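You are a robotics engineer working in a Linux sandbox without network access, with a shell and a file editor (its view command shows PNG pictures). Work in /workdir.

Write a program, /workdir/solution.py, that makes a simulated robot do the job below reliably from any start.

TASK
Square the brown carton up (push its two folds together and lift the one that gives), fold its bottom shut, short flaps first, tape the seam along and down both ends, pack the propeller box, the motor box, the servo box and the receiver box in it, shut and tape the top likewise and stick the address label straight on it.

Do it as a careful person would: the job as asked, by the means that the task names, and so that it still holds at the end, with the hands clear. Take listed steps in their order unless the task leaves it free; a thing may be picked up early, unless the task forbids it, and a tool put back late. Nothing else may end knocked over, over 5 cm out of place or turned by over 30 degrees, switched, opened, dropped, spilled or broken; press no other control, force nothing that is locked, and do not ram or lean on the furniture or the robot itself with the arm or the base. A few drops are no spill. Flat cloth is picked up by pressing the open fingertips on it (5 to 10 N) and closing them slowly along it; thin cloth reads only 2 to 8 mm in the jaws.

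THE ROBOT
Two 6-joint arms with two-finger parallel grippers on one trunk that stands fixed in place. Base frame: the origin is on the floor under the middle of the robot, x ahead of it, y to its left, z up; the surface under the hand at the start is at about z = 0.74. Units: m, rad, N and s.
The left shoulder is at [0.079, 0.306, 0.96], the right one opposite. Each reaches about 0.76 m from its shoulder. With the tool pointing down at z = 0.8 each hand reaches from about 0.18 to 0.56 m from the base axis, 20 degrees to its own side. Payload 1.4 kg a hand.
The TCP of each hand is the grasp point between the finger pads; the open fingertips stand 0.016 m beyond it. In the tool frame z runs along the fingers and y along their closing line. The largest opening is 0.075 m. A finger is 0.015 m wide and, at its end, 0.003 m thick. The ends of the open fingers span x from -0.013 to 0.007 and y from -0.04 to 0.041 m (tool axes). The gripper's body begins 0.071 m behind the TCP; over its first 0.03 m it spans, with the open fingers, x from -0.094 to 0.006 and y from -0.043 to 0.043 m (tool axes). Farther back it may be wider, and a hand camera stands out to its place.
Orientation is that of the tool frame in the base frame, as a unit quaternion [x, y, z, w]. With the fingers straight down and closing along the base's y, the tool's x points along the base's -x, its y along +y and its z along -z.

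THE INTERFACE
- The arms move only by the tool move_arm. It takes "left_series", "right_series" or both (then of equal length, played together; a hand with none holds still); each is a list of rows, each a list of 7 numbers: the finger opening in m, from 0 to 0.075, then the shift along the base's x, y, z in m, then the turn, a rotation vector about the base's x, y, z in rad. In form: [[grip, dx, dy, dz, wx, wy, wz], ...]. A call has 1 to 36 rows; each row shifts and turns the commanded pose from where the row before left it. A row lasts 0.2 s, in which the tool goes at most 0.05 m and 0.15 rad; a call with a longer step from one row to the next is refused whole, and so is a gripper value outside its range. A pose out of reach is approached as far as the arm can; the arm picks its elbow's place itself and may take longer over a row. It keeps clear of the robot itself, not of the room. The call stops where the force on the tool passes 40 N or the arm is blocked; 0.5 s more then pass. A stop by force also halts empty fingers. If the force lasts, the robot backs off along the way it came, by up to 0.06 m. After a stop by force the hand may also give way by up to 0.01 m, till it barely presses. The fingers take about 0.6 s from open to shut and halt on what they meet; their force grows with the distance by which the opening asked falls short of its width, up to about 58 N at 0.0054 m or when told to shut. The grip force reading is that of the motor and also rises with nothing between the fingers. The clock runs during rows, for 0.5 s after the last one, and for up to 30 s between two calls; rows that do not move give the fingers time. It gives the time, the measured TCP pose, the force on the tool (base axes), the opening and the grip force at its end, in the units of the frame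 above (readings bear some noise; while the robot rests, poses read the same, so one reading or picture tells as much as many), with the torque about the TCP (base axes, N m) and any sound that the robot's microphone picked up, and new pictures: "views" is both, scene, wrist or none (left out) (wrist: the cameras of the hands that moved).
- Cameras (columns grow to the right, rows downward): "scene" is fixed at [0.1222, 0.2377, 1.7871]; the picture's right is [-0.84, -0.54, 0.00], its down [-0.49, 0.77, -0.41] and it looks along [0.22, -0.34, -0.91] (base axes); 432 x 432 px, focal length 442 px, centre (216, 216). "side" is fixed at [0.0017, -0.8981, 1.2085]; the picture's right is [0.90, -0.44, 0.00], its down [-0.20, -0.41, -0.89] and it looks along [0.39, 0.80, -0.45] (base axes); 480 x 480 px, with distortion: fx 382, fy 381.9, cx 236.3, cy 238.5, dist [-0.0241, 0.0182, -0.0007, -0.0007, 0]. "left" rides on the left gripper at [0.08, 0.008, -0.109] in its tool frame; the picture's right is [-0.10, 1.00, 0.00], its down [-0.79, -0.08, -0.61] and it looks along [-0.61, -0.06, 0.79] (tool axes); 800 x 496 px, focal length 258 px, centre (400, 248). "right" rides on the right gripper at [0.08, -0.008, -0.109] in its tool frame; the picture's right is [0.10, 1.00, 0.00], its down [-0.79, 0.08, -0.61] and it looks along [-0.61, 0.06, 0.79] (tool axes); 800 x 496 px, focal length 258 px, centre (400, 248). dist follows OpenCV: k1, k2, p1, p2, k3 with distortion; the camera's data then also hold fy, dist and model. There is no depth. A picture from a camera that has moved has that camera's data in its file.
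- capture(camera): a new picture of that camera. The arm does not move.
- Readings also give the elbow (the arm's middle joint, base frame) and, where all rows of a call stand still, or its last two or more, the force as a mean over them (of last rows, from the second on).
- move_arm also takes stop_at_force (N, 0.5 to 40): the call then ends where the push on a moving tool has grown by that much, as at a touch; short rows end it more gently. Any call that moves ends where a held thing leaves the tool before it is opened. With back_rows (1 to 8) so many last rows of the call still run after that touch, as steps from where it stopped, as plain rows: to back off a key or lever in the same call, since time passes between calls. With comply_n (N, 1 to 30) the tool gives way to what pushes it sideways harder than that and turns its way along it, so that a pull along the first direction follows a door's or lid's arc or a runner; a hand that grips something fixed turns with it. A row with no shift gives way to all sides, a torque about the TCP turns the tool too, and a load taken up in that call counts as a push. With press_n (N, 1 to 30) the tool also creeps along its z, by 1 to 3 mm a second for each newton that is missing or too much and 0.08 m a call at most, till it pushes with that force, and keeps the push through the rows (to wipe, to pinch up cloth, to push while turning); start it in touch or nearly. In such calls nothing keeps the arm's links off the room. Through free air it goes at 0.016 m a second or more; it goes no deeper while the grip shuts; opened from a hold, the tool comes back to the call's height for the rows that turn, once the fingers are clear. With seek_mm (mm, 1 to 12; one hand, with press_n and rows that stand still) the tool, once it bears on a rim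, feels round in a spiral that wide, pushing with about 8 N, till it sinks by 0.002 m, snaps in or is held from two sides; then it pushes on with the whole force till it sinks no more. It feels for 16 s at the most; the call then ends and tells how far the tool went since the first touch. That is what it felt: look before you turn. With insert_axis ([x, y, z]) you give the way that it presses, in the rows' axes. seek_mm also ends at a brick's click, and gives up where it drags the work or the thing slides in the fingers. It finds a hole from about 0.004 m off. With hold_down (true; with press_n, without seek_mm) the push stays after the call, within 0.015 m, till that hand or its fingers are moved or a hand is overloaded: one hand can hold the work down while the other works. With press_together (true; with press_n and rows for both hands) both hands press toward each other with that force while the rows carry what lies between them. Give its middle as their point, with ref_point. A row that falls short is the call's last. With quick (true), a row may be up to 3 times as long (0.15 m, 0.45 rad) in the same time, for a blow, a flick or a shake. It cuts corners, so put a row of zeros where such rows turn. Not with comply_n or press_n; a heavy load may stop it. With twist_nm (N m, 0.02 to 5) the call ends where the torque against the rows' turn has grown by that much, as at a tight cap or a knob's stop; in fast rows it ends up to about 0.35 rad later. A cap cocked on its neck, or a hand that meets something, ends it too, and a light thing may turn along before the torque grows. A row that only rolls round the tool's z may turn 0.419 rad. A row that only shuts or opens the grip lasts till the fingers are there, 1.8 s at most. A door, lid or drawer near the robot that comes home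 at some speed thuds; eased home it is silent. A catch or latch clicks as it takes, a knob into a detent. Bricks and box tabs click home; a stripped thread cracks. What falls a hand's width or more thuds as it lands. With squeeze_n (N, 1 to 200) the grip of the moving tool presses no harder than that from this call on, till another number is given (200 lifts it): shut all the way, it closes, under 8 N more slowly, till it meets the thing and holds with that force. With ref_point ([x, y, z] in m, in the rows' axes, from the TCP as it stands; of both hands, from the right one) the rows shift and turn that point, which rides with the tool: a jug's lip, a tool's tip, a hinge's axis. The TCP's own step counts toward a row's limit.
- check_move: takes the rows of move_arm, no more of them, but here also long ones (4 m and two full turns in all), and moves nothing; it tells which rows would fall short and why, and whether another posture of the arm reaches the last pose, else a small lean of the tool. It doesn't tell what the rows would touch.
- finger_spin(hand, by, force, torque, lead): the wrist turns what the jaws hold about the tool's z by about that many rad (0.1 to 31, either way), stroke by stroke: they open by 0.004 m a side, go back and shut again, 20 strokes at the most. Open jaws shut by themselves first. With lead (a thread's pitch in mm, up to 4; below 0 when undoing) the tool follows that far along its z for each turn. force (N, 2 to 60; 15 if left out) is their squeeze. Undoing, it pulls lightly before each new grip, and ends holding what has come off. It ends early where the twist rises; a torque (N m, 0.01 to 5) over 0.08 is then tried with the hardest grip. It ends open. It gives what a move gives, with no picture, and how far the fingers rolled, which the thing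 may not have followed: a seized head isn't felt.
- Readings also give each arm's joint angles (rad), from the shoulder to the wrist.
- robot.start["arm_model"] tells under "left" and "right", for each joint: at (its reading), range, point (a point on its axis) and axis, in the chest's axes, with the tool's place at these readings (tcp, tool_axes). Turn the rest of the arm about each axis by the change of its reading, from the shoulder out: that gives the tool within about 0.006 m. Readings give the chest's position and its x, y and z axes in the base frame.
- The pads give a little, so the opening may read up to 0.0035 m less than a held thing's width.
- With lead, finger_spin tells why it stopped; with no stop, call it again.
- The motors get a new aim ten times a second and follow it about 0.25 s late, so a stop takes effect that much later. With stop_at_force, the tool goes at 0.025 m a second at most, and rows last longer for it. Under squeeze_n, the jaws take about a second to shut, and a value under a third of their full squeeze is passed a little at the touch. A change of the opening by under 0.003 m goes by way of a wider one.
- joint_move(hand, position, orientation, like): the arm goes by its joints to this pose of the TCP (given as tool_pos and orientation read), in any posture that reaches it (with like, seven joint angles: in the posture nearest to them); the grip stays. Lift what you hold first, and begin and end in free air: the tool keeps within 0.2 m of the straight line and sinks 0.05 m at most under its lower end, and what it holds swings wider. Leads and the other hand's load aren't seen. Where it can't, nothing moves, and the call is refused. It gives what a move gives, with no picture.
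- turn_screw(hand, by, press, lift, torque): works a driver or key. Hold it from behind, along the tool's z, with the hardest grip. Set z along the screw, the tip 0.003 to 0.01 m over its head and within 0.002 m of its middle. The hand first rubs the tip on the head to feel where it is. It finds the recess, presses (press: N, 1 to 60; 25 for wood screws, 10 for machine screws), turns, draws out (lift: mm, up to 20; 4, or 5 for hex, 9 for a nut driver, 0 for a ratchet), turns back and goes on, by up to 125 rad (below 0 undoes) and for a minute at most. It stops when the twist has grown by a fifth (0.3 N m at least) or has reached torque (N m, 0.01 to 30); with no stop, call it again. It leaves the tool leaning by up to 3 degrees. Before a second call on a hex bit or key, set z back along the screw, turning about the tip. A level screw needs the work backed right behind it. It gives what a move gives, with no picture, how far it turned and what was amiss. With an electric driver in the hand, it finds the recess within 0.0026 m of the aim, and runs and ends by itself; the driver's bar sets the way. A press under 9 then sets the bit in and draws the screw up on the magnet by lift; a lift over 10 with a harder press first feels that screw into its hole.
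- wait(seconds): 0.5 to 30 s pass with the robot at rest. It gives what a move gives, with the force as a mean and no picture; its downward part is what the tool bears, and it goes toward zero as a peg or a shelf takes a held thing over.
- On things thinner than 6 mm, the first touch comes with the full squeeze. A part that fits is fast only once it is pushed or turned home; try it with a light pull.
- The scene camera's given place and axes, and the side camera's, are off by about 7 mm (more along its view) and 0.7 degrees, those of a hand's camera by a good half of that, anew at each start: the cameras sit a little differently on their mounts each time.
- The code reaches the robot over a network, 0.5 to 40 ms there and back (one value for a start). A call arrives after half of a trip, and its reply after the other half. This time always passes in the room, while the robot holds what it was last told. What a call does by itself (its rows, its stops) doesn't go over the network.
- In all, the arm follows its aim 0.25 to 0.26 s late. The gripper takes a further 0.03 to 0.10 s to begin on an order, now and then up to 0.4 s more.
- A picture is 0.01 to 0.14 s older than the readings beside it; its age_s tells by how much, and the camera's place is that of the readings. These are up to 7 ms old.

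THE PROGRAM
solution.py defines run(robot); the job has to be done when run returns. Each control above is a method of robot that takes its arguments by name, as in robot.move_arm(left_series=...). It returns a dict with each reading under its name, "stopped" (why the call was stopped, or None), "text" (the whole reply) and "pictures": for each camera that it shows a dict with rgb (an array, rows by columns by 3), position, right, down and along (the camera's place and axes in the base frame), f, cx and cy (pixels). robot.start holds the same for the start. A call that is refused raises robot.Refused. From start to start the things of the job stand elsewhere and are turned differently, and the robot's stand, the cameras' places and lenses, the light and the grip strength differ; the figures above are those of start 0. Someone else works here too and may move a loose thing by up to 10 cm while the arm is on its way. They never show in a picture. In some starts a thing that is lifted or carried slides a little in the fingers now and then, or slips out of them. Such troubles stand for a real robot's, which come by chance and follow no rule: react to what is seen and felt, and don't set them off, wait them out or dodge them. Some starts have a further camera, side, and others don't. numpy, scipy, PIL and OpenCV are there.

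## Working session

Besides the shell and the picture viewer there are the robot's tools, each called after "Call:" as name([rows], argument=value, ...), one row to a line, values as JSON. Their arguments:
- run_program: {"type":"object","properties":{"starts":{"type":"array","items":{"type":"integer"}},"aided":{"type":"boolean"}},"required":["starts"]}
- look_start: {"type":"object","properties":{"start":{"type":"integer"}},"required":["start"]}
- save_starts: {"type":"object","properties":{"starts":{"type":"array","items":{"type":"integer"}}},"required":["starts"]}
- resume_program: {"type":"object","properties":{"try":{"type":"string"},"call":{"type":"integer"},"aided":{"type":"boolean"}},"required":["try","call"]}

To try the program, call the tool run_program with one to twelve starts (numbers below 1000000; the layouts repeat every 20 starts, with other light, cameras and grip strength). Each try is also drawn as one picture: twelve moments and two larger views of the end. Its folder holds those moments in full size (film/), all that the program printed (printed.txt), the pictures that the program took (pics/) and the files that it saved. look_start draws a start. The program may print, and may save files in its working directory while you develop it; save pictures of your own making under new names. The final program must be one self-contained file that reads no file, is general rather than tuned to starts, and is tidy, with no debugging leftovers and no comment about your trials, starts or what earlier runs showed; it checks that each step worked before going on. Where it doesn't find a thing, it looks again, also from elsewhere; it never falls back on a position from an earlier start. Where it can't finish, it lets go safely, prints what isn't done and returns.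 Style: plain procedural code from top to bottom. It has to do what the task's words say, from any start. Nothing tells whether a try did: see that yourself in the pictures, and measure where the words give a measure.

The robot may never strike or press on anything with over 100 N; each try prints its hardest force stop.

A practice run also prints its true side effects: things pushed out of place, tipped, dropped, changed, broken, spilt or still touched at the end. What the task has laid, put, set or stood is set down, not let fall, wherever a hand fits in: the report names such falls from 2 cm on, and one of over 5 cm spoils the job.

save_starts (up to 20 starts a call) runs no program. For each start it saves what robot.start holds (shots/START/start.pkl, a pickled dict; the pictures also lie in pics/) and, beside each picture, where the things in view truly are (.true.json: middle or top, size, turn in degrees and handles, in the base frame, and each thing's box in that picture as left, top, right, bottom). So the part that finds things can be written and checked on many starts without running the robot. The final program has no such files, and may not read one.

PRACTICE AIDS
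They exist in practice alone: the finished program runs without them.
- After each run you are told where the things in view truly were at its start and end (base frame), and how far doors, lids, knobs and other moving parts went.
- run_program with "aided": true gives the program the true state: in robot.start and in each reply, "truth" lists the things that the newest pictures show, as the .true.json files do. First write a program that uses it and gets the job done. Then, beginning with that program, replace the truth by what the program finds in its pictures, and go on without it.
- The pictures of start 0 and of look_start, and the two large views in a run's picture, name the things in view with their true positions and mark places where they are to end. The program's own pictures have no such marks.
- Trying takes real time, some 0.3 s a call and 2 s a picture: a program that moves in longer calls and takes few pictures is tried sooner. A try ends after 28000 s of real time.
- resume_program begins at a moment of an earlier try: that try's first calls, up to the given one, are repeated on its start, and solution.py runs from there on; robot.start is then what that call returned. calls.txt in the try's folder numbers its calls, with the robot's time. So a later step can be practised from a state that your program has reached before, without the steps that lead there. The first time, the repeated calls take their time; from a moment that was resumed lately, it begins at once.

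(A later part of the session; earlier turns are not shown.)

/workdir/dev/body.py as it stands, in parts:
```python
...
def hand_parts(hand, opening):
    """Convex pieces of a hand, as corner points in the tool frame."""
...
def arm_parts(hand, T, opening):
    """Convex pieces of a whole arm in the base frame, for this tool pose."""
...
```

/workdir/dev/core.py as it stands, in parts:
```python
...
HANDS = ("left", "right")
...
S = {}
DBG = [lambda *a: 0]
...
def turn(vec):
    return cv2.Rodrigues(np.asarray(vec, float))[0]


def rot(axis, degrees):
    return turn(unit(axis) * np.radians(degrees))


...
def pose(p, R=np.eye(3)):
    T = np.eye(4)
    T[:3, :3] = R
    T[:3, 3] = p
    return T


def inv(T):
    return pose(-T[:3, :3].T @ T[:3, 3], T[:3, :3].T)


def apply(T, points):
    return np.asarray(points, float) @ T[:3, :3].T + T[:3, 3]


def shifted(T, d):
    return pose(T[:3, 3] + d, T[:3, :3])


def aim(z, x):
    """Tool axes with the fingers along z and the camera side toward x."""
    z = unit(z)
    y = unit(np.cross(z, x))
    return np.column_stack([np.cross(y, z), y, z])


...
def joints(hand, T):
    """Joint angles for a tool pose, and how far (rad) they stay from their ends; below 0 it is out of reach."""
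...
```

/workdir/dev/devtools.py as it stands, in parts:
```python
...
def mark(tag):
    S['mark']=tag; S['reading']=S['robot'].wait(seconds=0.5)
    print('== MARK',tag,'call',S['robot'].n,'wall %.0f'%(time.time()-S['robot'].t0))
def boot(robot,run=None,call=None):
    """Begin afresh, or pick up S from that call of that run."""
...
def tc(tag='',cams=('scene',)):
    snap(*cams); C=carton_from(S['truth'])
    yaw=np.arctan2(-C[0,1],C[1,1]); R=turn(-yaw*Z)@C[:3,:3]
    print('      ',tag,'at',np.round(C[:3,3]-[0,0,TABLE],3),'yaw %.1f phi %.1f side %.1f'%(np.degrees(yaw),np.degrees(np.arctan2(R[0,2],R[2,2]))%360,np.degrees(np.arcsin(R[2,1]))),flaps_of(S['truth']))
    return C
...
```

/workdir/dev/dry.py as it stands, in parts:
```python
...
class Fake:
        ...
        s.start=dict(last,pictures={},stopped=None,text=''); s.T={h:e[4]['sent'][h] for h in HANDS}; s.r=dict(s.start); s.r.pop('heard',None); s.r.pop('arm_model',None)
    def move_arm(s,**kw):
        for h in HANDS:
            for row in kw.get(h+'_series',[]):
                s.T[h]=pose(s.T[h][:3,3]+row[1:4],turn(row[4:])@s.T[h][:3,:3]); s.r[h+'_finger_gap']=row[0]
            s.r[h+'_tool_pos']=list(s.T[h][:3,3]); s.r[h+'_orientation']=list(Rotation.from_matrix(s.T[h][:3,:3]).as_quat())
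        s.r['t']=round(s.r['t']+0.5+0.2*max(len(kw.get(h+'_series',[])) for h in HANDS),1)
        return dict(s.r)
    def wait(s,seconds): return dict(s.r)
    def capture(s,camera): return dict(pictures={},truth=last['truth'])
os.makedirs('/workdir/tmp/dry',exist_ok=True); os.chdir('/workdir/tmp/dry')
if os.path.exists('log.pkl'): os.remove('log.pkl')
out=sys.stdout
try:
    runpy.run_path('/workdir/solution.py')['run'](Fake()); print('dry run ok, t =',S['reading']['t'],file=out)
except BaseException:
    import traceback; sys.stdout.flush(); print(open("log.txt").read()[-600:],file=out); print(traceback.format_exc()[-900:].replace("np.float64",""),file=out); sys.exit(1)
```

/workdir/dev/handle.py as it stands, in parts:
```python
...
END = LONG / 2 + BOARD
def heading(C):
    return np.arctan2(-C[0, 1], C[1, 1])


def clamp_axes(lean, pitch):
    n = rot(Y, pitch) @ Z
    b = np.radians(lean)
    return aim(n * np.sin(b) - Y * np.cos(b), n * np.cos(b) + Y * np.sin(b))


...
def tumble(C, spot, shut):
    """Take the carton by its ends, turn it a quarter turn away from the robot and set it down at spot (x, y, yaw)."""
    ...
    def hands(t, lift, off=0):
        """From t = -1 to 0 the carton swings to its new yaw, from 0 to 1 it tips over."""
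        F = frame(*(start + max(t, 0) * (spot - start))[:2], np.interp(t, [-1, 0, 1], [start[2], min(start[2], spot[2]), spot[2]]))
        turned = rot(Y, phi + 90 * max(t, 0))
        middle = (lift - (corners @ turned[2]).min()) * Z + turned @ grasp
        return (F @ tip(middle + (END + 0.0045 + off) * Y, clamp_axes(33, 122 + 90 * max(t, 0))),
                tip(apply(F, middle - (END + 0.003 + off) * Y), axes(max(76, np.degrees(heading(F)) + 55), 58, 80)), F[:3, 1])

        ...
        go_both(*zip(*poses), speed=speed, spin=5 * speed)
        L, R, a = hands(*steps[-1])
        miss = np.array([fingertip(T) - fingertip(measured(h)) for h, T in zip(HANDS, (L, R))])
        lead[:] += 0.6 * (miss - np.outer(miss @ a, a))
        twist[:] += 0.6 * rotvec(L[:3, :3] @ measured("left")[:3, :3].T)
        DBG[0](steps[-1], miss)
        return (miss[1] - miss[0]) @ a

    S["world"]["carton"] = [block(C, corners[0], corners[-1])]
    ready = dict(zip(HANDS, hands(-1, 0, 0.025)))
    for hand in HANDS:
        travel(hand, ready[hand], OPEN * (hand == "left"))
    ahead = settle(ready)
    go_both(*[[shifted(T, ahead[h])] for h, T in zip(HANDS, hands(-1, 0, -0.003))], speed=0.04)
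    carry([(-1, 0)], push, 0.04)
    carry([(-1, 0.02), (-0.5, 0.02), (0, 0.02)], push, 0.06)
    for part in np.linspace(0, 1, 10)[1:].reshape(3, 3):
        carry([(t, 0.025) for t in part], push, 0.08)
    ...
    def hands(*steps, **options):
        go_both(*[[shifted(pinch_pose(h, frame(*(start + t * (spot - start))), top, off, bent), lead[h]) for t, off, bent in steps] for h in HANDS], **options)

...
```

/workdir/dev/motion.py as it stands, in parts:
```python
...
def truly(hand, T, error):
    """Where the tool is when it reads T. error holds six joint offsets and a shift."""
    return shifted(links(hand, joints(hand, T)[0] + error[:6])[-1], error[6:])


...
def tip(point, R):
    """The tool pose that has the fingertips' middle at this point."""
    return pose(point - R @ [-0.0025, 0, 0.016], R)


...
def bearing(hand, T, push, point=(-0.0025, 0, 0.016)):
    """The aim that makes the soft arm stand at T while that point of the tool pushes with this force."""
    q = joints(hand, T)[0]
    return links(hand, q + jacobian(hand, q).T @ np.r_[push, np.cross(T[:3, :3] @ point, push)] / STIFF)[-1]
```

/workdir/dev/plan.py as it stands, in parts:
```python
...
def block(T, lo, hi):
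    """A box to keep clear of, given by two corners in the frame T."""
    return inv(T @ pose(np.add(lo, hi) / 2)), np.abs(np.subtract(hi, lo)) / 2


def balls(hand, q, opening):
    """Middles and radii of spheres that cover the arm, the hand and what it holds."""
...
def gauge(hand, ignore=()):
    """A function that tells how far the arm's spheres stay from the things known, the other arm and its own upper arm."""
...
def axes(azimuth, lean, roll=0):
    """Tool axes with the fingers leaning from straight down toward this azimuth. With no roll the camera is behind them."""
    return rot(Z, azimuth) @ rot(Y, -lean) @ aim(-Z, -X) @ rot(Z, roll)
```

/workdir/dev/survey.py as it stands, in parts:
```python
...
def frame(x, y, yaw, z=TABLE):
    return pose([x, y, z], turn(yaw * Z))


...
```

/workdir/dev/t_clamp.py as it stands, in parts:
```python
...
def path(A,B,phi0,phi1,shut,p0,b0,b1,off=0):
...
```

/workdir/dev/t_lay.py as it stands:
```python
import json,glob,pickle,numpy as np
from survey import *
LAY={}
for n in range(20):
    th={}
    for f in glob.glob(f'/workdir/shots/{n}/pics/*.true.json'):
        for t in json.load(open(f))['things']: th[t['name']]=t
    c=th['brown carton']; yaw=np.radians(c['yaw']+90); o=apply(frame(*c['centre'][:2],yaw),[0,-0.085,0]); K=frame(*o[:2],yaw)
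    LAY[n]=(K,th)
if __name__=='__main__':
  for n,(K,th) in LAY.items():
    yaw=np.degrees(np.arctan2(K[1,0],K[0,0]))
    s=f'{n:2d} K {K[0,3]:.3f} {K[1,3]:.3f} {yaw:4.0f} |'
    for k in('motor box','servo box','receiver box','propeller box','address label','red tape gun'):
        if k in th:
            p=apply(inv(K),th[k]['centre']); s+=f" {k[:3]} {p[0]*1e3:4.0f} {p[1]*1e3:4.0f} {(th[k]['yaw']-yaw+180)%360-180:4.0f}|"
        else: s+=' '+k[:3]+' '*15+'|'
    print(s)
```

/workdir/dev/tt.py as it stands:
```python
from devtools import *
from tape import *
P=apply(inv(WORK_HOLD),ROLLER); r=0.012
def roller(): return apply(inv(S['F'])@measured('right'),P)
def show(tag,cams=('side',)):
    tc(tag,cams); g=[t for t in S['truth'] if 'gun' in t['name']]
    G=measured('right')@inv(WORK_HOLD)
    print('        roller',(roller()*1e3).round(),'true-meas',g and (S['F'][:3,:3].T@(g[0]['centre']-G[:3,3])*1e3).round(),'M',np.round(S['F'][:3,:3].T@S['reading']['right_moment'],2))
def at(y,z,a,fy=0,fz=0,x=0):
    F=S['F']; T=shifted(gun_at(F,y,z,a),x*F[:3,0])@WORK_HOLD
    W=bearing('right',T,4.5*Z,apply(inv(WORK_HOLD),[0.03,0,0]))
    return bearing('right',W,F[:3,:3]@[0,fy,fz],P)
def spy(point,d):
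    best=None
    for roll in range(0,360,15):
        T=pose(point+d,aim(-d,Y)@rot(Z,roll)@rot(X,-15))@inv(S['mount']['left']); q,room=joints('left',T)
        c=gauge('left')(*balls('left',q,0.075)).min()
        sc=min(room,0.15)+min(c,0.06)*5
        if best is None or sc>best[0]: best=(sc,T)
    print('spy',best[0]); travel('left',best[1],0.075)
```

```bash
cd /workdir; cat > solution.py <<'EOF'
import sys; sys.path.insert(0,'/workdir/dev')
from tt import *
def run(robot):
    boot(robot,'053',230); robot=S['robot']; robot.quiet=True; dry='dry' in os.getcwd()
    DBG[0]=lambda a,m: (tc(f'{np.round(a,2)} {np.round(m*1e3).astype(int).tolist()}') if a[0] in (0,1) else 0)
    C=tc('taped')
    print({k:(np.round(v['centre'],3).tolist(),v['yaw']) for k,v in S['known'].items() if 'carton' not in k})
    tumble(C,np.array([0.37,-0.15,np.radians(5)]),True); mark('lying')
    C=tc('lying',('scene','side')) if not dry else frame(0.37,-0.15,np.radians(5))@pose([0,0,0.0885],rot(Y,270))
    tumble(C,np.array([0.36,-0.07,np.radians(5)]),True); mark('upright')
    tc('upright',('scene','side'))
EOF
python3 dev/dry.py 053 230
```

```text
dry run ok, t = 440.4
```

Call:
resume_program(try="053", call=230, aided=true)

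```text
refused: try: one of 042_start2, 043_start2, 044_start2, 045_start2, 046_start2, 047_start2, 048_start2, 049_start2, 050_start2, 051_start2, 052_start2, 053_start2
```

```bash
cd /workdir; dev/V 3 480 side; cat dev/mont.py
```

```text
resumed; off by [array([ 0. ,  0.2, -0.1]), array([-0.4, -0.3, -0.4])]
       taped at [ 0.385 -0.178  0.136] yaw 31.0 phi 180.2 side 0.1 BB=90 BW=92 FB=90 LB=90 LW=88 RB=92
== MARK gun down call 230 wall 31
{'name': 'address label', 'centre': [0.581, 0.193, 0.815], 'size': [0.076, 0.114, 0.0], 'yaw': -103.0, 'tilt': 0, 'foot_top_z': [0.814, 0.816]} {'name': 'label feeder', 'centre': [0.607, 0.187, 0.777], 'size': [0.12, 0.118, 0.075], 'yaw': -103.0, 'tilt': 0, 'f
spy 0.2936212944447152
spy 0.33718234618475634
spy 0.32324049211226213
spy 0.3082323671088093
(1440, 20)
"""mont.py RUN cols width item...  item = number[:x0,y0,x1,y1] ; wrist pictures are turned by 180 degrees"""
import sys,glob
from PIL import Image, ImageDraw
run=sorted(glob.glob(f'/workdir/runs/{int(sys.argv[1]):03d}_*'))[0] if sys.argv[1].isdigit() else sorted(glob.glob('/workdir/runs/*'))[-1]
cols=int(sys.argv[2]); W=int(sys.argv[3]); ims=[]
items=sys.argv[4:]
if len(items)==1 and items[0].split(':')[0] in('scene','side','left','right','all'):
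    cam,_,cr=items[0].partition(':')
    items=[f.split('/')[-1][:-4]+':'+cr for f in sorted(glob.glob(run+'/p[0-9]*.png')) if (cam=='all' or cam in f.split('/')[-1]) and 'p000' not in f]
for it in items:
    n,_,crop=it.partition(':')
    fs=sorted(glob.glob(f'{run}/p{int(n):03d}_*.png')) if n.isdigit() else sorted(glob.glob(f'{run}/pics/{n}*.png')+glob.glob(f'{run}/{n}*.png'))
    for f in fs:
        im=Image.open(f).convert('RGB')
        if im.width==800: im=im.rotate(180)
        if crop: im=im.crop([int(v) for v in crop.split(',')])
        im=im.resize((W,int(im.height*W/im.width)),Image.LANCZOS)
        ImageDraw.Draw(im).text((3,3),f.split('/')[-1][:-4],fill=(255,255,0)); ims.append(im)
ims=ims or [Image.new("RGB",(W,20))]
rows=[ims[i:i+cols] for i in range(0,len(ims),cols)]
M=Image.new('RGB',(W*cols,sum(max(i.height for i in r) for r in rows))); y=0
for r in rows:
    for k,i in enumerate(r): M.paste(i,(k*W,y))
    y+=max(i.height for i in r)
M.save('/workdir/tmp/m.png'); print(M.size)
```

Call:
resume_program(try="053_start2", call=230, aided=true)

```text
start 2: the program crashed; ended at 426 s after 22 calls; force stops 1, the hardest at 40 N; side effects: none; picture: runs/054_start2/film.png
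truly, at the start (base frame, m): brown carton middle [0.401, -0.038, 0.742], turned -103.0 degrees; propeller box middle [0.577, -0.165, 0.757], turned -105.0 degrees; brown carton inside top [0.357, -0.029, 0.828], turned -103.0 degrees; motor box middle [0.305, 0.18, 0.76], turned 82.0 degrees; servo box middle [0.456, 0.267, 0.758], turned -66.0 degrees; receiver box middle [0.465, 0.155, 0.753], turned 115.0 degrees; address label middle [0.581, 0.193, 0.815], turned -103.0 degrees; brown carton back bottom flap middle [0.272, -0.184, 0.752], turned to 0.0 degrees (shut 90.0, open 0.0); brown carton back wall middle [0.364, -0.204, 0.752], turned to 178.0 degrees (shut 90.0, open 0.0); brown carton front bottom flap middle [0.309, -0.018, 0.742], turned to 0.0 degrees (shut 90.0, open 0.0); brown carton right bottom flap middle [0.268, -0.219, 0.745], turned to -0.0 degrees (shut 90.0, open 0.0); brown carton left bottom flap middle [0.321, 0.016, 0.749], turned to 0.0 degrees (shut 90.0, open 0.0); brown carton right wall middle [0.356, -0.239, 0.745], turned to 2.0 degrees (shut 90.0, open 0.0); brown carton left wall middle [0.409, -0.004, 0.749], turned to 2.0 degrees (shut 90.0, open 0.0); brown carton back top flap middle [0.455, -0.225, 0.752], turned to 0.0 degrees (shut 90.0, open 0.0); brown carton front top flap middle [0.493, -0.059, 0.742], turned to 0.0 degrees (shut 90.0, open 0.0)
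truly, at the end (base frame, m): brown carton middle [0.348, -0.144, 0.915], turned -79.0 degrees; propeller box middle [0.577, -0.165, 0.757], turned -105.0 degrees; motor box middle [0.305, 0.18, 0.76], turned 82.0 degrees; servo box middle [0.456, 0.267, 0.758], turned -66.0 degrees; receiver box middle [0.465, 0.155, 0.753], turned 115.0 degrees; address label middle [0.581, 0.193, 0.815], turned -103.0 degrees; brown carton right wall middle [0.371, -0.267, 0.828], turned to 87.7 degrees (shut 90.0, open 0.0); brown carton left wall middle [0.327, -0.027, 0.828], turned to 87.7 degrees (shut 90.0, open 0.0); brown carton left bottom flap middle [0.38, -0.061, 0.83], turned to 89.9 degrees (shut 90.0, open 0.0); brown carton right top flap middle [0.283, -0.283, 0.829], turned to -0.0 degrees (shut 90.0, open 0.0); brown carton left top flap middle [0.238, -0.044, 0.828], turned to 0.1 degrees (shut 90.0, open 0.0); red tape gun middle [0.387, -0.451, 0.769], turned 21.0 degrees; brown carton back bottom flap middle [0.399, -0.141, 0.785], turned to 90.2 degrees (shut 90.0, open 0.0); brown carton back wall middle [0.349, -0.15, 0.742], turned to 92.3 degrees (shut 90.0, open 0.0); brown carton front top flap middle [0.256, -0.161, 0.916], turned to -0.6 degrees (shut 90.0, open 0.0); brown carton back top flap middle [0.257, -0.168, 0.743], turned to 1.1 degrees (shut 90.0, open 0.0)
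truly, parts that move: brown carton back bottom flap turns from 90 (shut) to 0 (open) degrees: 0 at the start, 0 to 90.3 on the way, 90.2 at the end; brown carton back wall turns from 90 (shut) to 0 (open) degrees: 178 at the start, 92.3 to 178 on the way, 92.3 at the end; brown carton front bottom flap turns from 90 (shut) to 0 (open) degrees: 0 at the start, 0 to 90.2 on the way, 90.2 at the end; brown carton right bottom flap turns from 90 (shut) to 0 (open) degrees: -0 at the start, -0 to 92.2 on the way, 90.6 at the end; brown carton left bottom flap turns from 90 (shut) to 0 (open) degrees: 0 at the start, 0 to 90.4 on the way, 89.9 at the end; brown carton right wall turns from 90 (shut) to 0 (open) degrees: 2 at the start, 2 to 87.8 on the way, 87.7 at the end; brown carton left wall turns from 90 (shut) to 0 (open) degrees: 2 at the start, 2 to 87.8 on the way, 87.7 at the end; brown carton back top flap turns from 90 (shut) to 0 (open) degrees: 0 at the start, 0 to 1.1 on the way, 1.1 at the end
Traceback (most recent call last):
  File "solution.py", line 10, in run
    tumble(C,np.array([0.36,-0.07,np.radians(5)]),True); mark('upright')
    ~~~~~~^^^^^^^^^^^^^^^^^^^^^^^^^^^^^^^^^^^^^^^^^^^^^
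  File "/workdir/dev/handle.py", line 51, in tumble
    travel(hand, ready[hand], OPEN * (hand == "left"))
    ~~~~~~^^^^^^^^^^^^^^^^^^^^^^^^^^^^^^^^^^^^^^^^^^^^
  File "/workdir/dev/plan.py", line 92, in travel
    raise Trouble(f"the {hand} hand finds no free way")
motion.Trouble: the left hand finds no free way
```

```bash
cd /workdir; dev/V 3 480 side
```

```text
resumed; off by [array([ 0. , -0.1,  0. ]), array([-0.1,  0.2,  0. ])]
       taped at [ 0.385 -0.177  0.136] yaw 31.1 phi 179.8 side 0.1 BB=90 FB=90 LB=90 RB=92 RW=88
{'propeller box': ([0.577, -0.165, 0.757], -105.0), 'motor box': ([0.305, 0.18, 0.76], 82.0), 'servo box': ([0.456, 0.267, 0.758], -66.0), 'receiver box': ([0.465, 0.155, 0.753], 115.0), 'address label': ([0.581, 0.193, 0.815], -103.0), 'red tape gun': ([0.387
#237 t=409.4 L e=[-48   2 -28] a=33.1 F=[-8 12 -4] g=0.0752 R e=[ 62  -4 -34] a=15.4 F=[  9 -12  -2] g=0.0  {'right hand out of reach, approached as far as the arm can': 'row 2 (row 2: joint 4 at its end (1 is at the shoulder); short by 0.008 m and 0.0 rad)'}
       [0.   0.02] [[54, 23, 2], [-51, -18, 13]] at [ 0.389 -0.172  0.147] yaw 33.8 phi 180.0 side 1.2 BB=90 BW=92 FB=90 LB=90 LW=88 RB=92 RW=88
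#241 t=418.7 L e=[-39  -9  26] a=14.3 F=[1 5 0] g=0.0751 R e=[  8 -33 -27] a=15.6 F=[ 3 -4 -1] g=0.0  STOP row 8 (left hand): passed its limit at 40 N (the readings are from after the stop)
       [1.   0.02] [[7, 34, -24], [-6, 12, 11]] at [ 0.344 -0.167  0.123] yaw 14.3 phi 273.9 side 15.8 BB=90 BW=92 FB=90 LW=88 RB=91 RW=88
       [1.   0.02] [[-23, 7, 30], [-2, 2, 5]] at [ 0.357 -0.156  0.088] yaw 6.8 phi 270.0 side -0.8 BB=90 BW=92 FB=90 LW=88 RB=91 RW=88
       [1.   0.01] [[-17, 3, 21], [0, -2, -3]] at [ 0.354 -0.151  0.088] yaw 7.5 phi 270.1 side -0.8 BB=90 BW=92 FB=90 LW=88 RB=91 RW=88
       [1. 0.] [[-6, -4, 17], [-1, -3, -6]] at [ 0.349 -0.147  0.092] yaw 9.7 phi 268.7 side 0.1 BB=90 BW=92 FB=90 LW=88 RB=91 RW=88
== MARK lying call 250 wall 28
       lying at [ 0.349 -0.147  0.089] yaw 10.4 phi 269.8 side -0.8 BB=90 BW=92 LB=90 LW=88 RW=88
(1440, 480)
```

View /workdir/tmp/m.png

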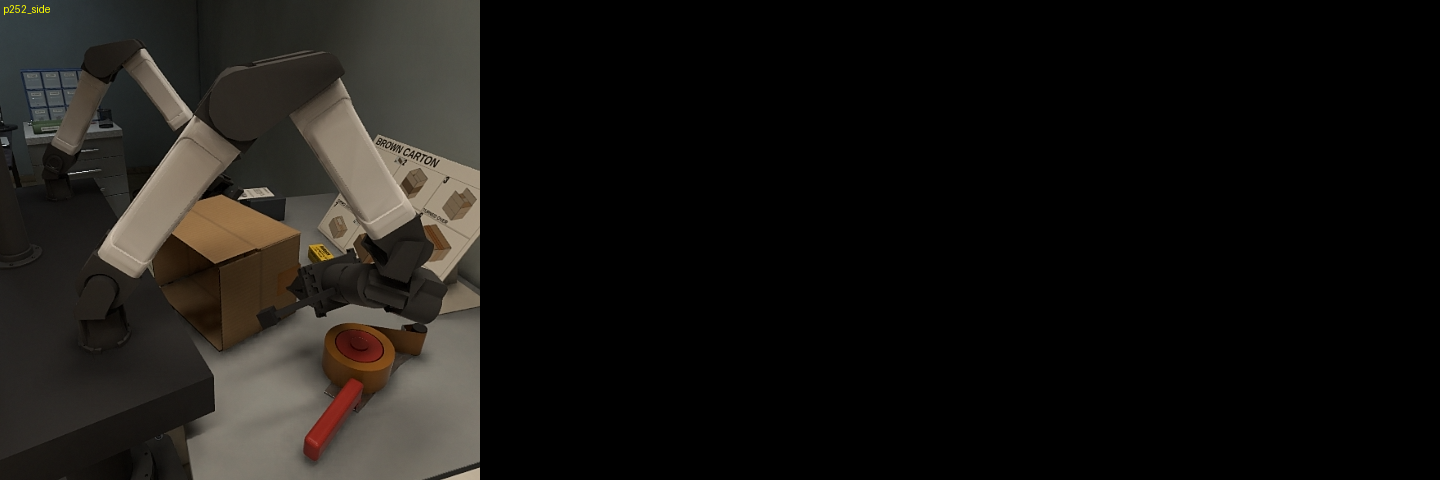

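```bash
cd /workdir; cat > dev/t_tum2.py <<'EOF'
from devtools import *
from handle import *
def plane_clear(hand,T,F,side,opening):
    P=np.vstack([p for p in hand_parts(hand,opening)[1:4:2]+hand_parts(hand,opening)[4:]]+[inv(T)[:3,3]+p@T[:3,:3] for p in arm_parts(hand,T,opening)[8:11]])
    W=apply(inv(F)@T,P); 
    return (side*W[:,1]-END).min(), W[:,2].min()
for x,y,yaw,z in ((0.385,-0.178,31,0.126),(0.36,-0.15,33,0.126),(0.42,-0.15,28,0.126),(0.38,-0.15,5,0.09),(0.36,-0.07,5,0.065),(0.36,-0.07,15,0.065),(0.42,-0.05,0,0.065),(0.33,-0.2,5,0.09)):
    F=frame(x,y,np.radians(yaw)); best=[]
    for az in range(50,130,5):
        for lean in range(35,90,5):
            for roll in range(-180,180,10):
                T=tip(apply(F,[0,-END-0.003,z]),axes(az,lean,roll))
                if joints('right',T)[1]<0.05: continue
                room=min(joints('right',T)[1],joints('right',bearing('right',T,14*F[:3,1]))[1])
                c,h=plane_clear('right',T,F,-1,0)
                best.append((min(room/5,c,h-0.03),az,lean,roll,room,c,h))
    best.sort(reverse=True)
    print(x,y,yaw,z); [print('   ',np.round(b,3)) for b in best[:3]]
    T=tip(apply(F,[0,-END-0.003,z]),axes(max(76,yaw+55),58,80)); print('   now',joints('right',T),plane_clear('right',T,F,-1,0))
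    for p in (122,212):
        T=F@tip([0,END+0.0045,z],clamp_axes(33,p)); print('   left',joints('left',T),np.round(plane_clear('left',T,F,1,0.075),3))
EOF
cd dev; python3 t_tum2.py
```

```text
0.385 -0.178 31 0.126
    [  0.033  80.     65.    170.      0.227   0.033   0.071]
    [   0.032   80.      70.    -180.       0.162    0.034    0.065]
    [   0.032   80.      65.    -180.       0.242    0.032    0.074]
   now (array([-0.3208,  0.93  ,  1.2045,  1.3854,  0.964 , -0.6252]), np.float64(0.1505526113850384)) (np.float64(0.03687539968597647), np.float64(0.13373320157271404))
   left (array([-1.2807,  0.5046,  2.4119, -0.9535,  0.7151,  0.8232]), np.float64(0.5825401856239767)) [0.015 0.093]
   left (array([-0.7153,  0.3326,  2.3249, -0.5088, -0.5632, -0.3053]), np.float64(0.7291009481293882)) [0.015 0.1  ]
0.36 -0.15 33 0.126
    [  0.037  85.     65.    170.      0.239   0.037   0.071]
    [   0.036   85.      65.    -180.       0.253    0.036    0.074]
    [ 0.036 80.    70.    60.     0.231  0.036  0.105]
   now (array([-0.2614,  0.821 ,  1.4036,  1.262 ,  0.9727, -0.5848]), np.float64(0.27397031262274485)) (np.float64(0.036875399685976445), np.float64(0.13373320157271404))
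   left (array([-1.3588,  0.4395,  2.5218, -0.9544,  0.8186,  0.7601]), np.float64(0.5322100803991607)) [0.015 0.093]
   left (array([-0.726 ,  0.2095,  2.5076, -0.5833, -0.5247, -0.3341]), np.float64(0.5464432431869013)) [0.015 0.1  ]
0.42 -0.15 28 0.126
    [   0.04    85.      60.    -180.       0.209    0.04     0.083]
    [ 0.039 80.    65.    70.     0.216  0.039  0.126]
    [ 0.038 75.    75.    60.     0.207  0.038  0.091]
   now (array([-0.2577,  0.9334,  1.1831,  1.238 ,  0.9978, -0.4264]), np.float64(0.2980069882141523)) (np.float64(0.036875399685976445), np.float64(0.13373320157271404))
   left (array([-1.1067,  0.4769,  2.5095, -1.0799,  0.5033,  0.9213]), np.float64(0.4561236587254507)) [0.015 0.093]
   left (array([-0.5584,  0.3862,  2.2101, -0.3547, -0.7333, -0.152 ]), np.float64(0.8027099921824395)) [0.015 0.1  ]
0.38 -0.15 5 0.09
    [ 0.055 80.    65.    90.     0.387  0.055  0.085]
    [ 0.055 80.    65.    80.     0.384  0.055  0.087]
    [ 0.054 80.    65.    70.     0.376  0.054  0.09 ]
   now (array([-0.3769,  0.6629,  1.8495,  0.8375,  0.9984, -0.421 ]), np.float64(0.5375853564842757)) (np.float64(0.04548461003958762), np.float64(0.09773320157271402))
   left (array([-0.8345,  0.6277,  2.6437, -1.405 , -0.1394,  1.1304]), np.float64(0.13103857172578337)) [0.015 0.057]
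   left (array([-0.4686,  0.6724,  1.797 ,  0.2684, -1.0445,  0.4714]), np.float64(0.4914593326335479)) [0.015 0.064]
0.36 -0.07 5 0.065
    [ 0.045 85.    55.    90.     0.475  0.045  0.076]
    [ 0.045 80.    55.    90.     0.475  0.045  0.076]
    [ 0.044 90.    55.    90.     0.482  0.044  0.076]
   now (array([-0.1652,  0.5571,  2.1875,  0.2711,  1.0073, -0.0259]), np.float64(0.5287035328272072)) (np.float64(0.04548461003958765), np.float64(0.072733201572714))
   left (array([-0.6432,  0.8318,  2.8768, -1.8286, -0.3221,  1.1888]), np.float64(-0.292645685693564)) [0.015 0.032]
   left (array([-0.2967,  0.6442,  1.9517,  0.4451, -1.088 ,  0.817 ]), np.float64(0.4479639850915862)) [0.015 0.039]
0.36 -0.07 15 0.065
    [ 0.045 95.    55.    90.     0.501  0.045  0.076]
    [ 0.045 90.    55.    90.     0.488  0.045  0.076]
    [  0.044 100.     55.     90.      0.426   0.044   0.076]
   now (array([-0.1435,  0.6033,  2.1003,  0.2784,  1.0042,  0.0141]), np.float64(0.5317808419329841)) (np.float64(0.041135927829418384), np.float64(0.072733201572714))
   left (array([-0.8849,  0.8718,  2.9128, -1.9201,  0.0759,  1.0652]), np.float64(-0.3841066217532556)) [0.015 0.032]
   left (array([-0.3261,  0.486 ,  2.2925, -0.0901, -1.0312,  0.4141]), np.float64(0.5047577911351051)) [0.015 0.039]
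0.42 -0.05 0 0.065
    [ 0.045 80.    55.    90.     0.481  0.045  0.076]
    [ 0.045 75.    55.    90.     0.497  0.045  0.076]
    [ 0.044 85.    55.    90.     0.472  0.044  0.076]
   now (array([-0.0903,  0.6555,  2.0054,  0.2399,  0.9936,  0.1105]), np.float64(0.5423799051672428)) (np.float64(0.04651458376857859), np.float64(0.072733201572714))
   left (array([-0.3574,  0.7344,  2.6604, -1.4457, -0.6739,  1.3312]), np.float64(0.09030128689051997)) [0.015 0.032]
   left (array([-0.2097,  0.9589,  1.3498,  1.062 , -1.0767,  1.1893]), np.float64(0.4593330508594242)) [0.015 0.039]
0.33 -0.2 5 0.09
    [ 0.051 70.    70.    70.     0.26   0.052  0.081]
    [ 0.051 75.    65.    90.     0.255  0.053  0.085]
    [ 0.05  70.    65.    90.     0.376  0.05   0.085]
   now (array([-0.57  ,  0.6694,  1.8717,  1.0736,  0.9331, -0.7418]), np.float64(0.4623583758797627)) (np.float64(0.04548461003958765), np.float64(0.09773320157271402))
   left (array([-1.084 ,  0.6371,  2.5932, -1.3652,  0.0995,  1.058 ]), np.float64(0.17077209642070867)) [0.015 0.057]
   left (array([-0.6388,  0.6035,  1.9667, -0.0646, -0.9593,  0.1967]), np.float64(0.5767202706597905)) [0.015 0.064]
```

```bash
cd /workdir; python3 - <<'EOF'
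import re
s=open('dev/handle.py').read()
s=s.replace('''clamp_axes(33, 122 + 90 * max(t, 0))),
                tip(apply(F, middle - (END + 0.003 + off) * Y), axes(max(76, np.degrees(heading(F)) + 55), 58, 80)), F[:3, 1])''','''clamp_axes(33, pitch + 90 * max(t, 0))),
                tip(apply(F, middle - (END + 0.003 + off) * Y), axes(max(76, yaw + 55), min(58, 66 - yaw / 2), 80)), F[:3, 1])''')
s=s.replace('''        turned = rot(Y, phi + 90 * max(t, 0))
''','''        yaw, turned = np.degrees(heading(F)), rot(Y, phi + 90 * max(t, 0))
''')
s=s.replace('''    S["world"]["carton"] = [block(C, corners[0], corners[-1])]
''','''    for pitch in range(122, 155, 4):
        if min(joints("left", hands(t, 0, off)[0])[1] for t, off in ((-1, 0.025), (0, 0))) > 0.1:
            break
    S["world"]["carton"] = [block(C, corners[0], corners[-1])]
''')
open('dev/handle.py','w').write(s)
s=open('dev/devtools.py').read()
s+='''
DRY='dry' in os.getcwd()
def true_world():
    from plan import block
    for n,t in S['known'].items():
        if n.endswith(' box') or n=='label feeder':
            h=np.array(t['size'])/2; S['world'][n]=[block(pose(t['centre'],rot(Z,t['yaw'])),-h,h)]
'''
open('dev/devtools.py','w').write(s)
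s=open('dev/dry.py').read()
s=s.replace('''    def move_arm(s,**kw):
''','''    def move_arm(s,**kw):
        import plan
        worst={}
        for h in HANDS:
            T=s.T[h]
            for row in kw.get(h+'_series',[]):
                T=pose(T[:3,3]+row[1:4],turn(row[4:])@T[:3,:3]); q,room=joints(h,T)
                if room<0.03: worst[h+' room']=min(worst.get(h+' room',1),round(room,2))
                P,r=plan.balls(h,joints(h,truly(h,T,S['error'][h]))[0],row[0])
                for name in S['world']:
                    if name=='carton': continue
                    d=plan.gauge(h,[n for n in S['world'] if n!=name]+list(HANDS))(P,r)
                    if d.min()<0.008: worst[h+' '+name]=min(worst.get(h+' '+name,(1,)),(round(float(d.min()),3),int(d.argmin())))
        if worst: print('   tight',sys._getframe(3).f_code.co_name,sys._getframe(4).f_code.co_name,sys._getframe(5).f_code.co_name,{k:str(v) for k,v in worst.items()},file=out)
''')
open('dev/dry.py','w').write(s)
EOF
cat > solution.py <<'EOF'
import sys; sys.path.insert(0,'/workdir/dev')
from tt import *
def run(robot):
    boot(robot,'053',230); robot=S['robot']; robot.quiet=True
    DBG[0]=lambda a,m: (tc(f'{np.round(a,2)} {np.round(m*1e3).astype(int).tolist()}') if a[0] in (0,1) else 0)
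    C=tc('taped'); true_world(); print(S['known']['motor box'],S['known']['propeller box'])
    tumble(C,np.array([0.38,-0.15,np.radians(5)]),True); mark('lying')
    C=tc('lying',('scene','side')) if not DRY else frame(0.37,-0.15,np.radians(8))@pose([0,0,0.0885],rot(Y,270))
    tumble(C,np.array([0.36,-0.11,np.radians(15)]),True); mark('upright')
    tc('upright',('scene','side'))
EOF
python3 dev/dry.py 053 230; grep size tmp/dry/log.txt
```

```text
dry run ok, t = 444.8
{'name': 'motor box', 'centre': [0.305, 0.18, 0.76], 'size': [0.052, 0.052, 0.04], 'yaw': 82.0, 'tilt': 0, 'foot_top_z': [0.74, 0.78]} {'name': 'propeller box', 'centre': [0.577, -0.165, 0.757], 'size': [0.14, 0.036, 0.034], 'yaw': -105.0, 'tilt': 0, 'foot_top_z': [0.74, 0.774]}
```

Call:
resume_program(try="053_start2", call=230, aided=true)

```text
start 2: the program ran to its end; ended at 450 s after 45 calls; force stops 0; side effects: none; picture: runs/055_start2/film.png
truly, at the start (base frame, m): brown carton middle [0.401, -0.038, 0.742], turned -103.0 degrees; propeller box middle [0.577, -0.165, 0.757], turned -105.0 degrees; brown carton inside top [0.357, -0.029, 0.828], turned -103.0 degrees; motor box middle [0.305, 0.18, 0.76], turned 82.0 degrees; servo box middle [0.456, 0.267, 0.758], turned -66.0 degrees; receiver box middle [0.465, 0.155, 0.753], turned 115.0 degrees; address label middle [0.581, 0.193, 0.815], turned -103.0 degrees; brown carton back bottom flap middle [0.272, -0.184, 0.752], turned to 0.0 degrees (shut 90.0, open 0.0); brown carton back wall middle [0.364, -0.204, 0.752], turned to 178.0 degrees (shut 90.0, open 0.0); brown carton front bottom flap middle [0.309, -0.018, 0.742], turned to 0.0 degrees (shut 90.0, open 0.0); brown carton right bottom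 flap middle [0.268, -0.219, 0.745], turned to -0.0 degrees (shut 90.0, open 0.0); brown carton left bottom flap middle [0.321, 0.016, 0.749], turned to 0.0 degrees (shut 90.0, open 0.0); brown carton right wall middle [0.356, -0.239, 0.745], turned to 2.0 degrees (shut 90.0, open 0.0); brown carton left wall middle [0.409, -0.004, 0.749], turned to 2.0 degrees (shut 90.0, open 0.0); brown carton back top flap middle [0.455, -0.225, 0.752], turned to 0.0 degrees (shut 90.0, open 0.0); brown carton front top flap middle [0.493, -0.059, 0.742], turned to 0.0 degrees (shut 90.0, open 0.0)
truly, at the end (base frame, m): brown carton middle [0.43, -0.085, 0.792], turned -73.0 degrees; propeller box middle [0.577, -0.165, 0.757], turned -105.0 degrees; brown carton inside top [0.347, -0.111, 0.748], turned -73.0 degrees; motor box middle [0.305, 0.18, 0.76], turned 82.0 degrees; servo box middle [0.456, 0.267, 0.758], turned -66.0 degrees; receiver box middle [0.465, 0.155, 0.753], turned 115.0 degrees; address label middle [0.581, 0.193, 0.815], turned -103.0 degrees; brown carton right wall middle [0.384, -0.23, 0.792], turned to 87.7 degrees (shut 90.0, open 0.0); brown carton left wall middle [0.312, 0.003, 0.792], turned to 87.7 degrees (shut 90.0, open 0.0); brown carton right top flap middle [0.385, -0.23, 0.882], turned to -0.0 degrees (shut 90.0, open 0.0); brown carton left top flap middle [0.312, 0.003, 0.882], turned to -0.0 degrees (shut 90.0, open 0.0); brown carton right bottom flap middle [0.37, -0.189, 0.746], turned to 89.9 degrees (shut 90.0, open 0.0); brown carton left bottom flap middle [0.327, -0.038, 0.746], turned to 89.9 degrees (shut 90.0, open 0.0); red tape gun middle [0.387, -0.451, 0.769], turned 21.0 degrees; brown carton back bottom flap middle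 [0.308, -0.13, 0.742], turned to 90.1 degrees (shut 90.0, open 0.0); brown carton back wall middle [0.266, -0.142, 0.792], turned to 92.3 degrees (shut 90.0, open 0.0)
truly, parts that move: brown carton back bottom flap turns from 90 (shut) to 0 (open) degrees: 0 at the start, 0 to 90.3 on the way, 90.1 at the end; brown carton back wall turns from 90 (shut) to 0 (open) degrees: 178 at the start, 92.3 to 178 on the way, 92.3 at the end; brown carton front bottom flap turns from 90 (shut) to 0 (open) degrees: 0 at the start, 0 to 90.2 on the way, 90.2 at the end; brown carton right bottom flap turns from 90 (shut) to 0 (open) degrees: -0 at the start, -0 to 92.2 on the way, 89.9 at the end; brown carton left bottom flap turns from 90 (shut) to 0 (open) degrees: 0 at the start, 0 to 90.4 on the way, 89.9 at the end; brown carton right wall turns from 90 (shut) to 0 (open) degrees: 2 at the start, 2 to 87.7 on the way, 87.7 at the end; brown carton left wall turns from 90 (shut) to 0 (open) degrees: 2 at the start, 2 to 87.8 on the way, 87.7 at the end; brown carton back top flap turns from 90 (shut) to 0 (open) degrees: 0 at the start, 0 to 0.8 on the way, 0.8 at the end
```

```bash
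cd /workdir; dev/V 3 480 side
```

```text
resumed; off by [array([ 0. , -0.1,  0. ]), array([-0.1,  0.2,  0. ])]
       taped at [ 0.385 -0.177  0.136] yaw 31.1 phi 179.8 side 0.1 BB=90 FB=90 LB=90 RB=92 RW=88
{'name': 'motor box', 'centre': [0.305, 0.18, 0.76], 'size': [0.052, 0.052, 0.04], 'yaw': 82.0, 'tilt': 0, 'foot_top_z': [0.74, 0.78]} {'name': 'propeller box', 'centre': [0.577, -0.165, 0.757], 'size': [0.14, 0.036, 0.034], 'yaw': -105.0, 'tilt': 0, 'foot_top
       [0.   0.02] [[0, 4, 2], [9, -3, 2]] at [ 0.385 -0.173  0.154] yaw 5.0 phi 180.4 side -1.3 BB=90 BW=92 FB=90 LB=90 LW=88 RB=92 RW=88
       [1.   0.02] [[-4, 8, 2], [2, 1, -1]] at [ 0.377 -0.153  0.105] yaw 3.6 phi 268.8 side 2.9 BB=90 BW=92 FB=90 LW=88 RB=92 RW=88
       [1.   0.02] [[0, 7, 0], [2, 0, -1]] at [ 0.374 -0.151  0.097] yaw 4.3 phi 270.3 side 3.1 BB=90 BW=92 FB=90 LW=88 RB=92 RW=88
       [1.   0.01] [[4, 6, 0], [2, -2, -9]] at [ 0.373 -0.149  0.093] yaw 5.0 phi 270.0 side 1.3 BB=90 BW=92 FB=90 LW=88 RB=92 RW=88
       [1. 0.] [[3, 0, 6], [-6, 0, 0]] at [ 0.375 -0.148  0.088] yaw 6.0 phi 269.9 side -0.8 BB=90 BW=92 FB=90 LW=88 RB=91 RW=88
== MARK lying call 251 wall 41
       lying at [ 0.375 -0.148  0.088] yaw 6.1 phi 269.9 side -0.5 BB=90 FB=90 LB=90 LW=88 RB=91 RW=88
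       [0.   0.02] [[-2, 8, -4], [2, 0, 8]] at [ 0.377 -0.149  0.101] yaw 4.8 phi 270.6 side -0.1 BB=90 BW=92 FB=90 LB=90 LW=88 RB=91 RW=88
       [1.   0.02] [[-3, 5, 8], [3, 1, 0]] at [ 0.35  -0.113  0.07 ] yaw 15.2 phi 0.3 side -0.4 BB=90 BW=92 FB=90 LB=90 LW=88 RB=91 RW=88
       [1.   0.02] [[-1, 5, 4], [3, 0, 0]] at [ 0.348 -0.112  0.064] yaw 15.5 phi 1.7 side 0.4 BB=90 BW=92 FB=90 LB=90 LW=88 RB=90 RW=88
       [1.   0.01] [[-1, 4, 2], [3, -1, -1]] at [ 0.349 -0.111  0.056] yaw 15.5 phi 2.1 side 0.5 BB=90 BW=92 FB=90 LB=90 LW=88 RB=90 RW=88
       [1. 0.] [[9, 3, 1], [-9, 2, -1]] at [ 0.348 -0.113  0.052] yaw 17.8 phi 0.0 side 0.0 BB=90 BW=92 FB=90 LB=90 LW=88 RB=90 RW=88
== MARK upright call 273 wall 65
       upright at [ 0.348 -0.114  0.052] yaw 17.7 phi 0.1 side -0.1 BB=90 BW=92 LB=90 LW=88 RB=90 RW=88
(1440, 480)
```

View /workdir/tmp/m.png

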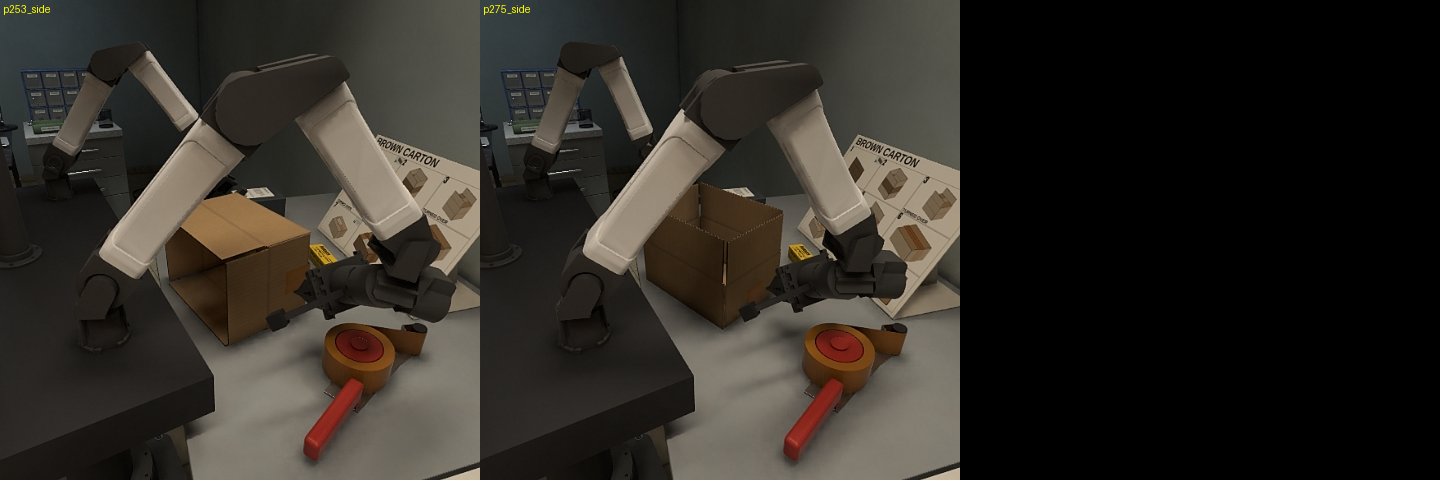

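```bash
cd /workdir; cat > dev/t_prop.py <<'EOF'
from devtools import *
from handle import *
from t_lay import LAY
def grasp_axes(B,lean,tilt): return B[:3,:3]@rot(X,tilt)@rot(Y,lean)@aim(-Z,X)
for n,(K,th) in LAY.items():
    out=f'{n:2d}'
    for name,hand in (('propeller box','right'),('motor box','left'),('servo box','left'),('receiver box','left')):
        t=th[name]; best=None
        for flip in ((0,180) if name!='motor box' else (0,90,180,270)):
            B=pose(t['centre'],rot(Z,t['yaw']+flip))
            for off in ((-0.03,0,0.03) if name[0]=='p' else (0,)):
              for lean in (0,-8,8):
                for tilt in sorted(range(-60,61,3),key=abs):
                    T=pose(apply(B,[off,0,0.01]),grasp_axes(B,lean,tilt))
                    if min(joints(hand,T)[1],joints(hand,shifted(T,0.05*Z))[1])>0.08:
                        c=(abs(tilt)+abs(lean)/4+abs(off)*100,tilt,lean,off,flip)
                        if best is None or c<best: best=c
                        break
        out+=f" | {name[:3]} {np.round(t['centre'][:2],2)} {best and best[1:]}"
    print(out)
EOF
cd dev; python3 t_prop.py
```

```text
 0 | pro [ 0.53 -0.32] (0, 0, 0, 0) | mot [ 0.26 -0.  ] (0, 0, 0, 90) | ser [0.36 0.14] (0, 0, 0, 0) | rec [0.42 0.02] (0, 0, 0, 0)
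 1 | pro [ 0.53 -0.12] (0, 8, 0, 0) | mot [0.29 0.36] (0, 0, 0, 0) | ser [0.39 0.18] (0, 0, 0, 180) | rec [0.4  0.27] (0, 0, 0, 0)
 2 | pro [ 0.58 -0.16] (0, -8, 0, 180) | mot [0.3  0.18] (0, 0, 0, 0) | ser [0.46 0.27] (0, 0, 0, 0) | rec [0.46 0.16] (0, 0, 0, 0)
 3 | pro [ 0.63 -0.22] (-9, -8, 0, 180) | mot [0.37 0.15] (0, 0, 0, 0) | ser [0.47 0.23] (0, 0, 0, 0) | rec [0.48 0.1 ] (0, 0, 0, 0)
 4 | pro [ 0.52 -0.17] (0, 0, 0, 0) | mot [0.31 0.06] (0, 0, 0, 0) | ser [0.38 0.04] (0, 0, 0, 0) | rec [0.34 0.19] (0, 0, 0, 0)
 5 | pro [ 0.53 -0.22] (0, 0, 0, 0) | mot [0.33 0.06] (0, 0, 0, 0) | ser [0.4  0.24] (0, 0, 0, 180) | rec [0.42 0.12] (0, 0, 0, 0)
 6 | pro [ 0.63 -0.22] (-9, -8, 0, 180) | mot [0.45 0.13] (0, 0, 0, 90) | ser [0.39 0.27] (0, 0, 0, 0) | rec [0.49 0.24] (0, 0, 0, 0)
 7 | pro [ 0.53 -0.22] (0, 0, 0, 0) | mot [0.42 0.09] (0, 0, 0, 0) | ser [0.28 0.23] (0, 0, 0, 180) | rec [0.44 0.24] (0, 0, 0, 0)
 8 | pro [ 0.51 -0.29] (0, 0, 0, 0) | mot [0.36 0.15] (0, 0, 0, 90) | ser [0.32 0.27] (0, 0, 0, 180) | rec [0.42 0.23] (0, 0, 0, 0)
 9 | pro [ 0.53 -0.26] (0, 0, 0, 0) | mot [0.31 0.16] (0, 0, 0, 0) | ser [0.42 0.18] (0, 0, 0, 0) | rec [0.42 0.08] (0, 0, 0, 180)
10 | pro [ 0.58 -0.22] (0, 0, 0, 180) | mot [0.36 0.12] (0, 0, 0, 90) | ser [0.41 0.25] (0, 0, 0, 0) | rec [0.49 0.12] (0, 0, 0, 0)
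11 | pro [ 0.48 -0.16] (0, 0, 0, 0) | mot [0.23 0.18] (0, 0, 0, 0) | ser [0.31 0.25] (0, 0, 0, 0) | rec [0.34 0.15] (0, 0, 0, 0)
12 | pro [ 0.63 -0.22] (-9, -8, 0, 180) | mot [0.36 0.08] (0, 0, 0, 0) | ser [0.42 0.26] (0, 0, 0, 0) | rec [0.47 0.09] (0, 0, 0, 0)
13 | pro [ 0.52 -0.27] (0, 0, 0, 0) | mot [0.36 0.14] (0, 0, 0, 0) | ser [0.48 0.09] (0, 0, 0, 0) | rec [0.36 0.24] (0, 0, 0, 0)
14 | pro [ 0.53 -0.32] (0, 0, 0, 0) | mot [ 0.33 -0.01] (0, 0, 0, 180) | ser [0.29 0.13] (0, 0, 0, 0) | rec [0.44 0.07] (0, 0, 0, 180)
15 | pro [ 0.57 -0.14] (3, -8, -0.03, 180) | mot [0.55 0.31] (0, 0, 0, 90) | ser [0.45 0.28] (0, 0, 0, 0) | rec [0.32 0.24] (0, 0, 0, 0)
16 | pro [ 0.44 -0.3 ] (0, 0, 0, 0) | mot [0.28 0.07] (0, 0, 0, 180) | ser [0.36 0.1 ] (0, 0, 0, 0) | rec [0.27 0.17] (0, 0, 0, 180)
17 | pro [ 0.58 -0.26] (0, 0, 0, 180) | mot [0.48 0.2 ] (0, 0, 0, 0) | ser [0.34 0.22] (0, 0, 0, 0) | rec [0.39 0.06] (0, 0, 0, 180)
18 | pro [ 0.51 -0.14] (0, 0, 0, 0) | mot [0.27 0.07] (0, 0, 0, 0) | ser [0.42 0.22] (0, 0, 0, 0) | rec [0.38 0.09] (0, 0, 0, 180)
19 | pro [ 0.58 -0.26] (0, 0, 0, 180) | mot [0.33 0.05] (0, 0, 0, 0) | ser [0.33 0.2 ] (0, 0, 0, 0) | rec [0.49 0.19] (0, 0, 0, 0)
```

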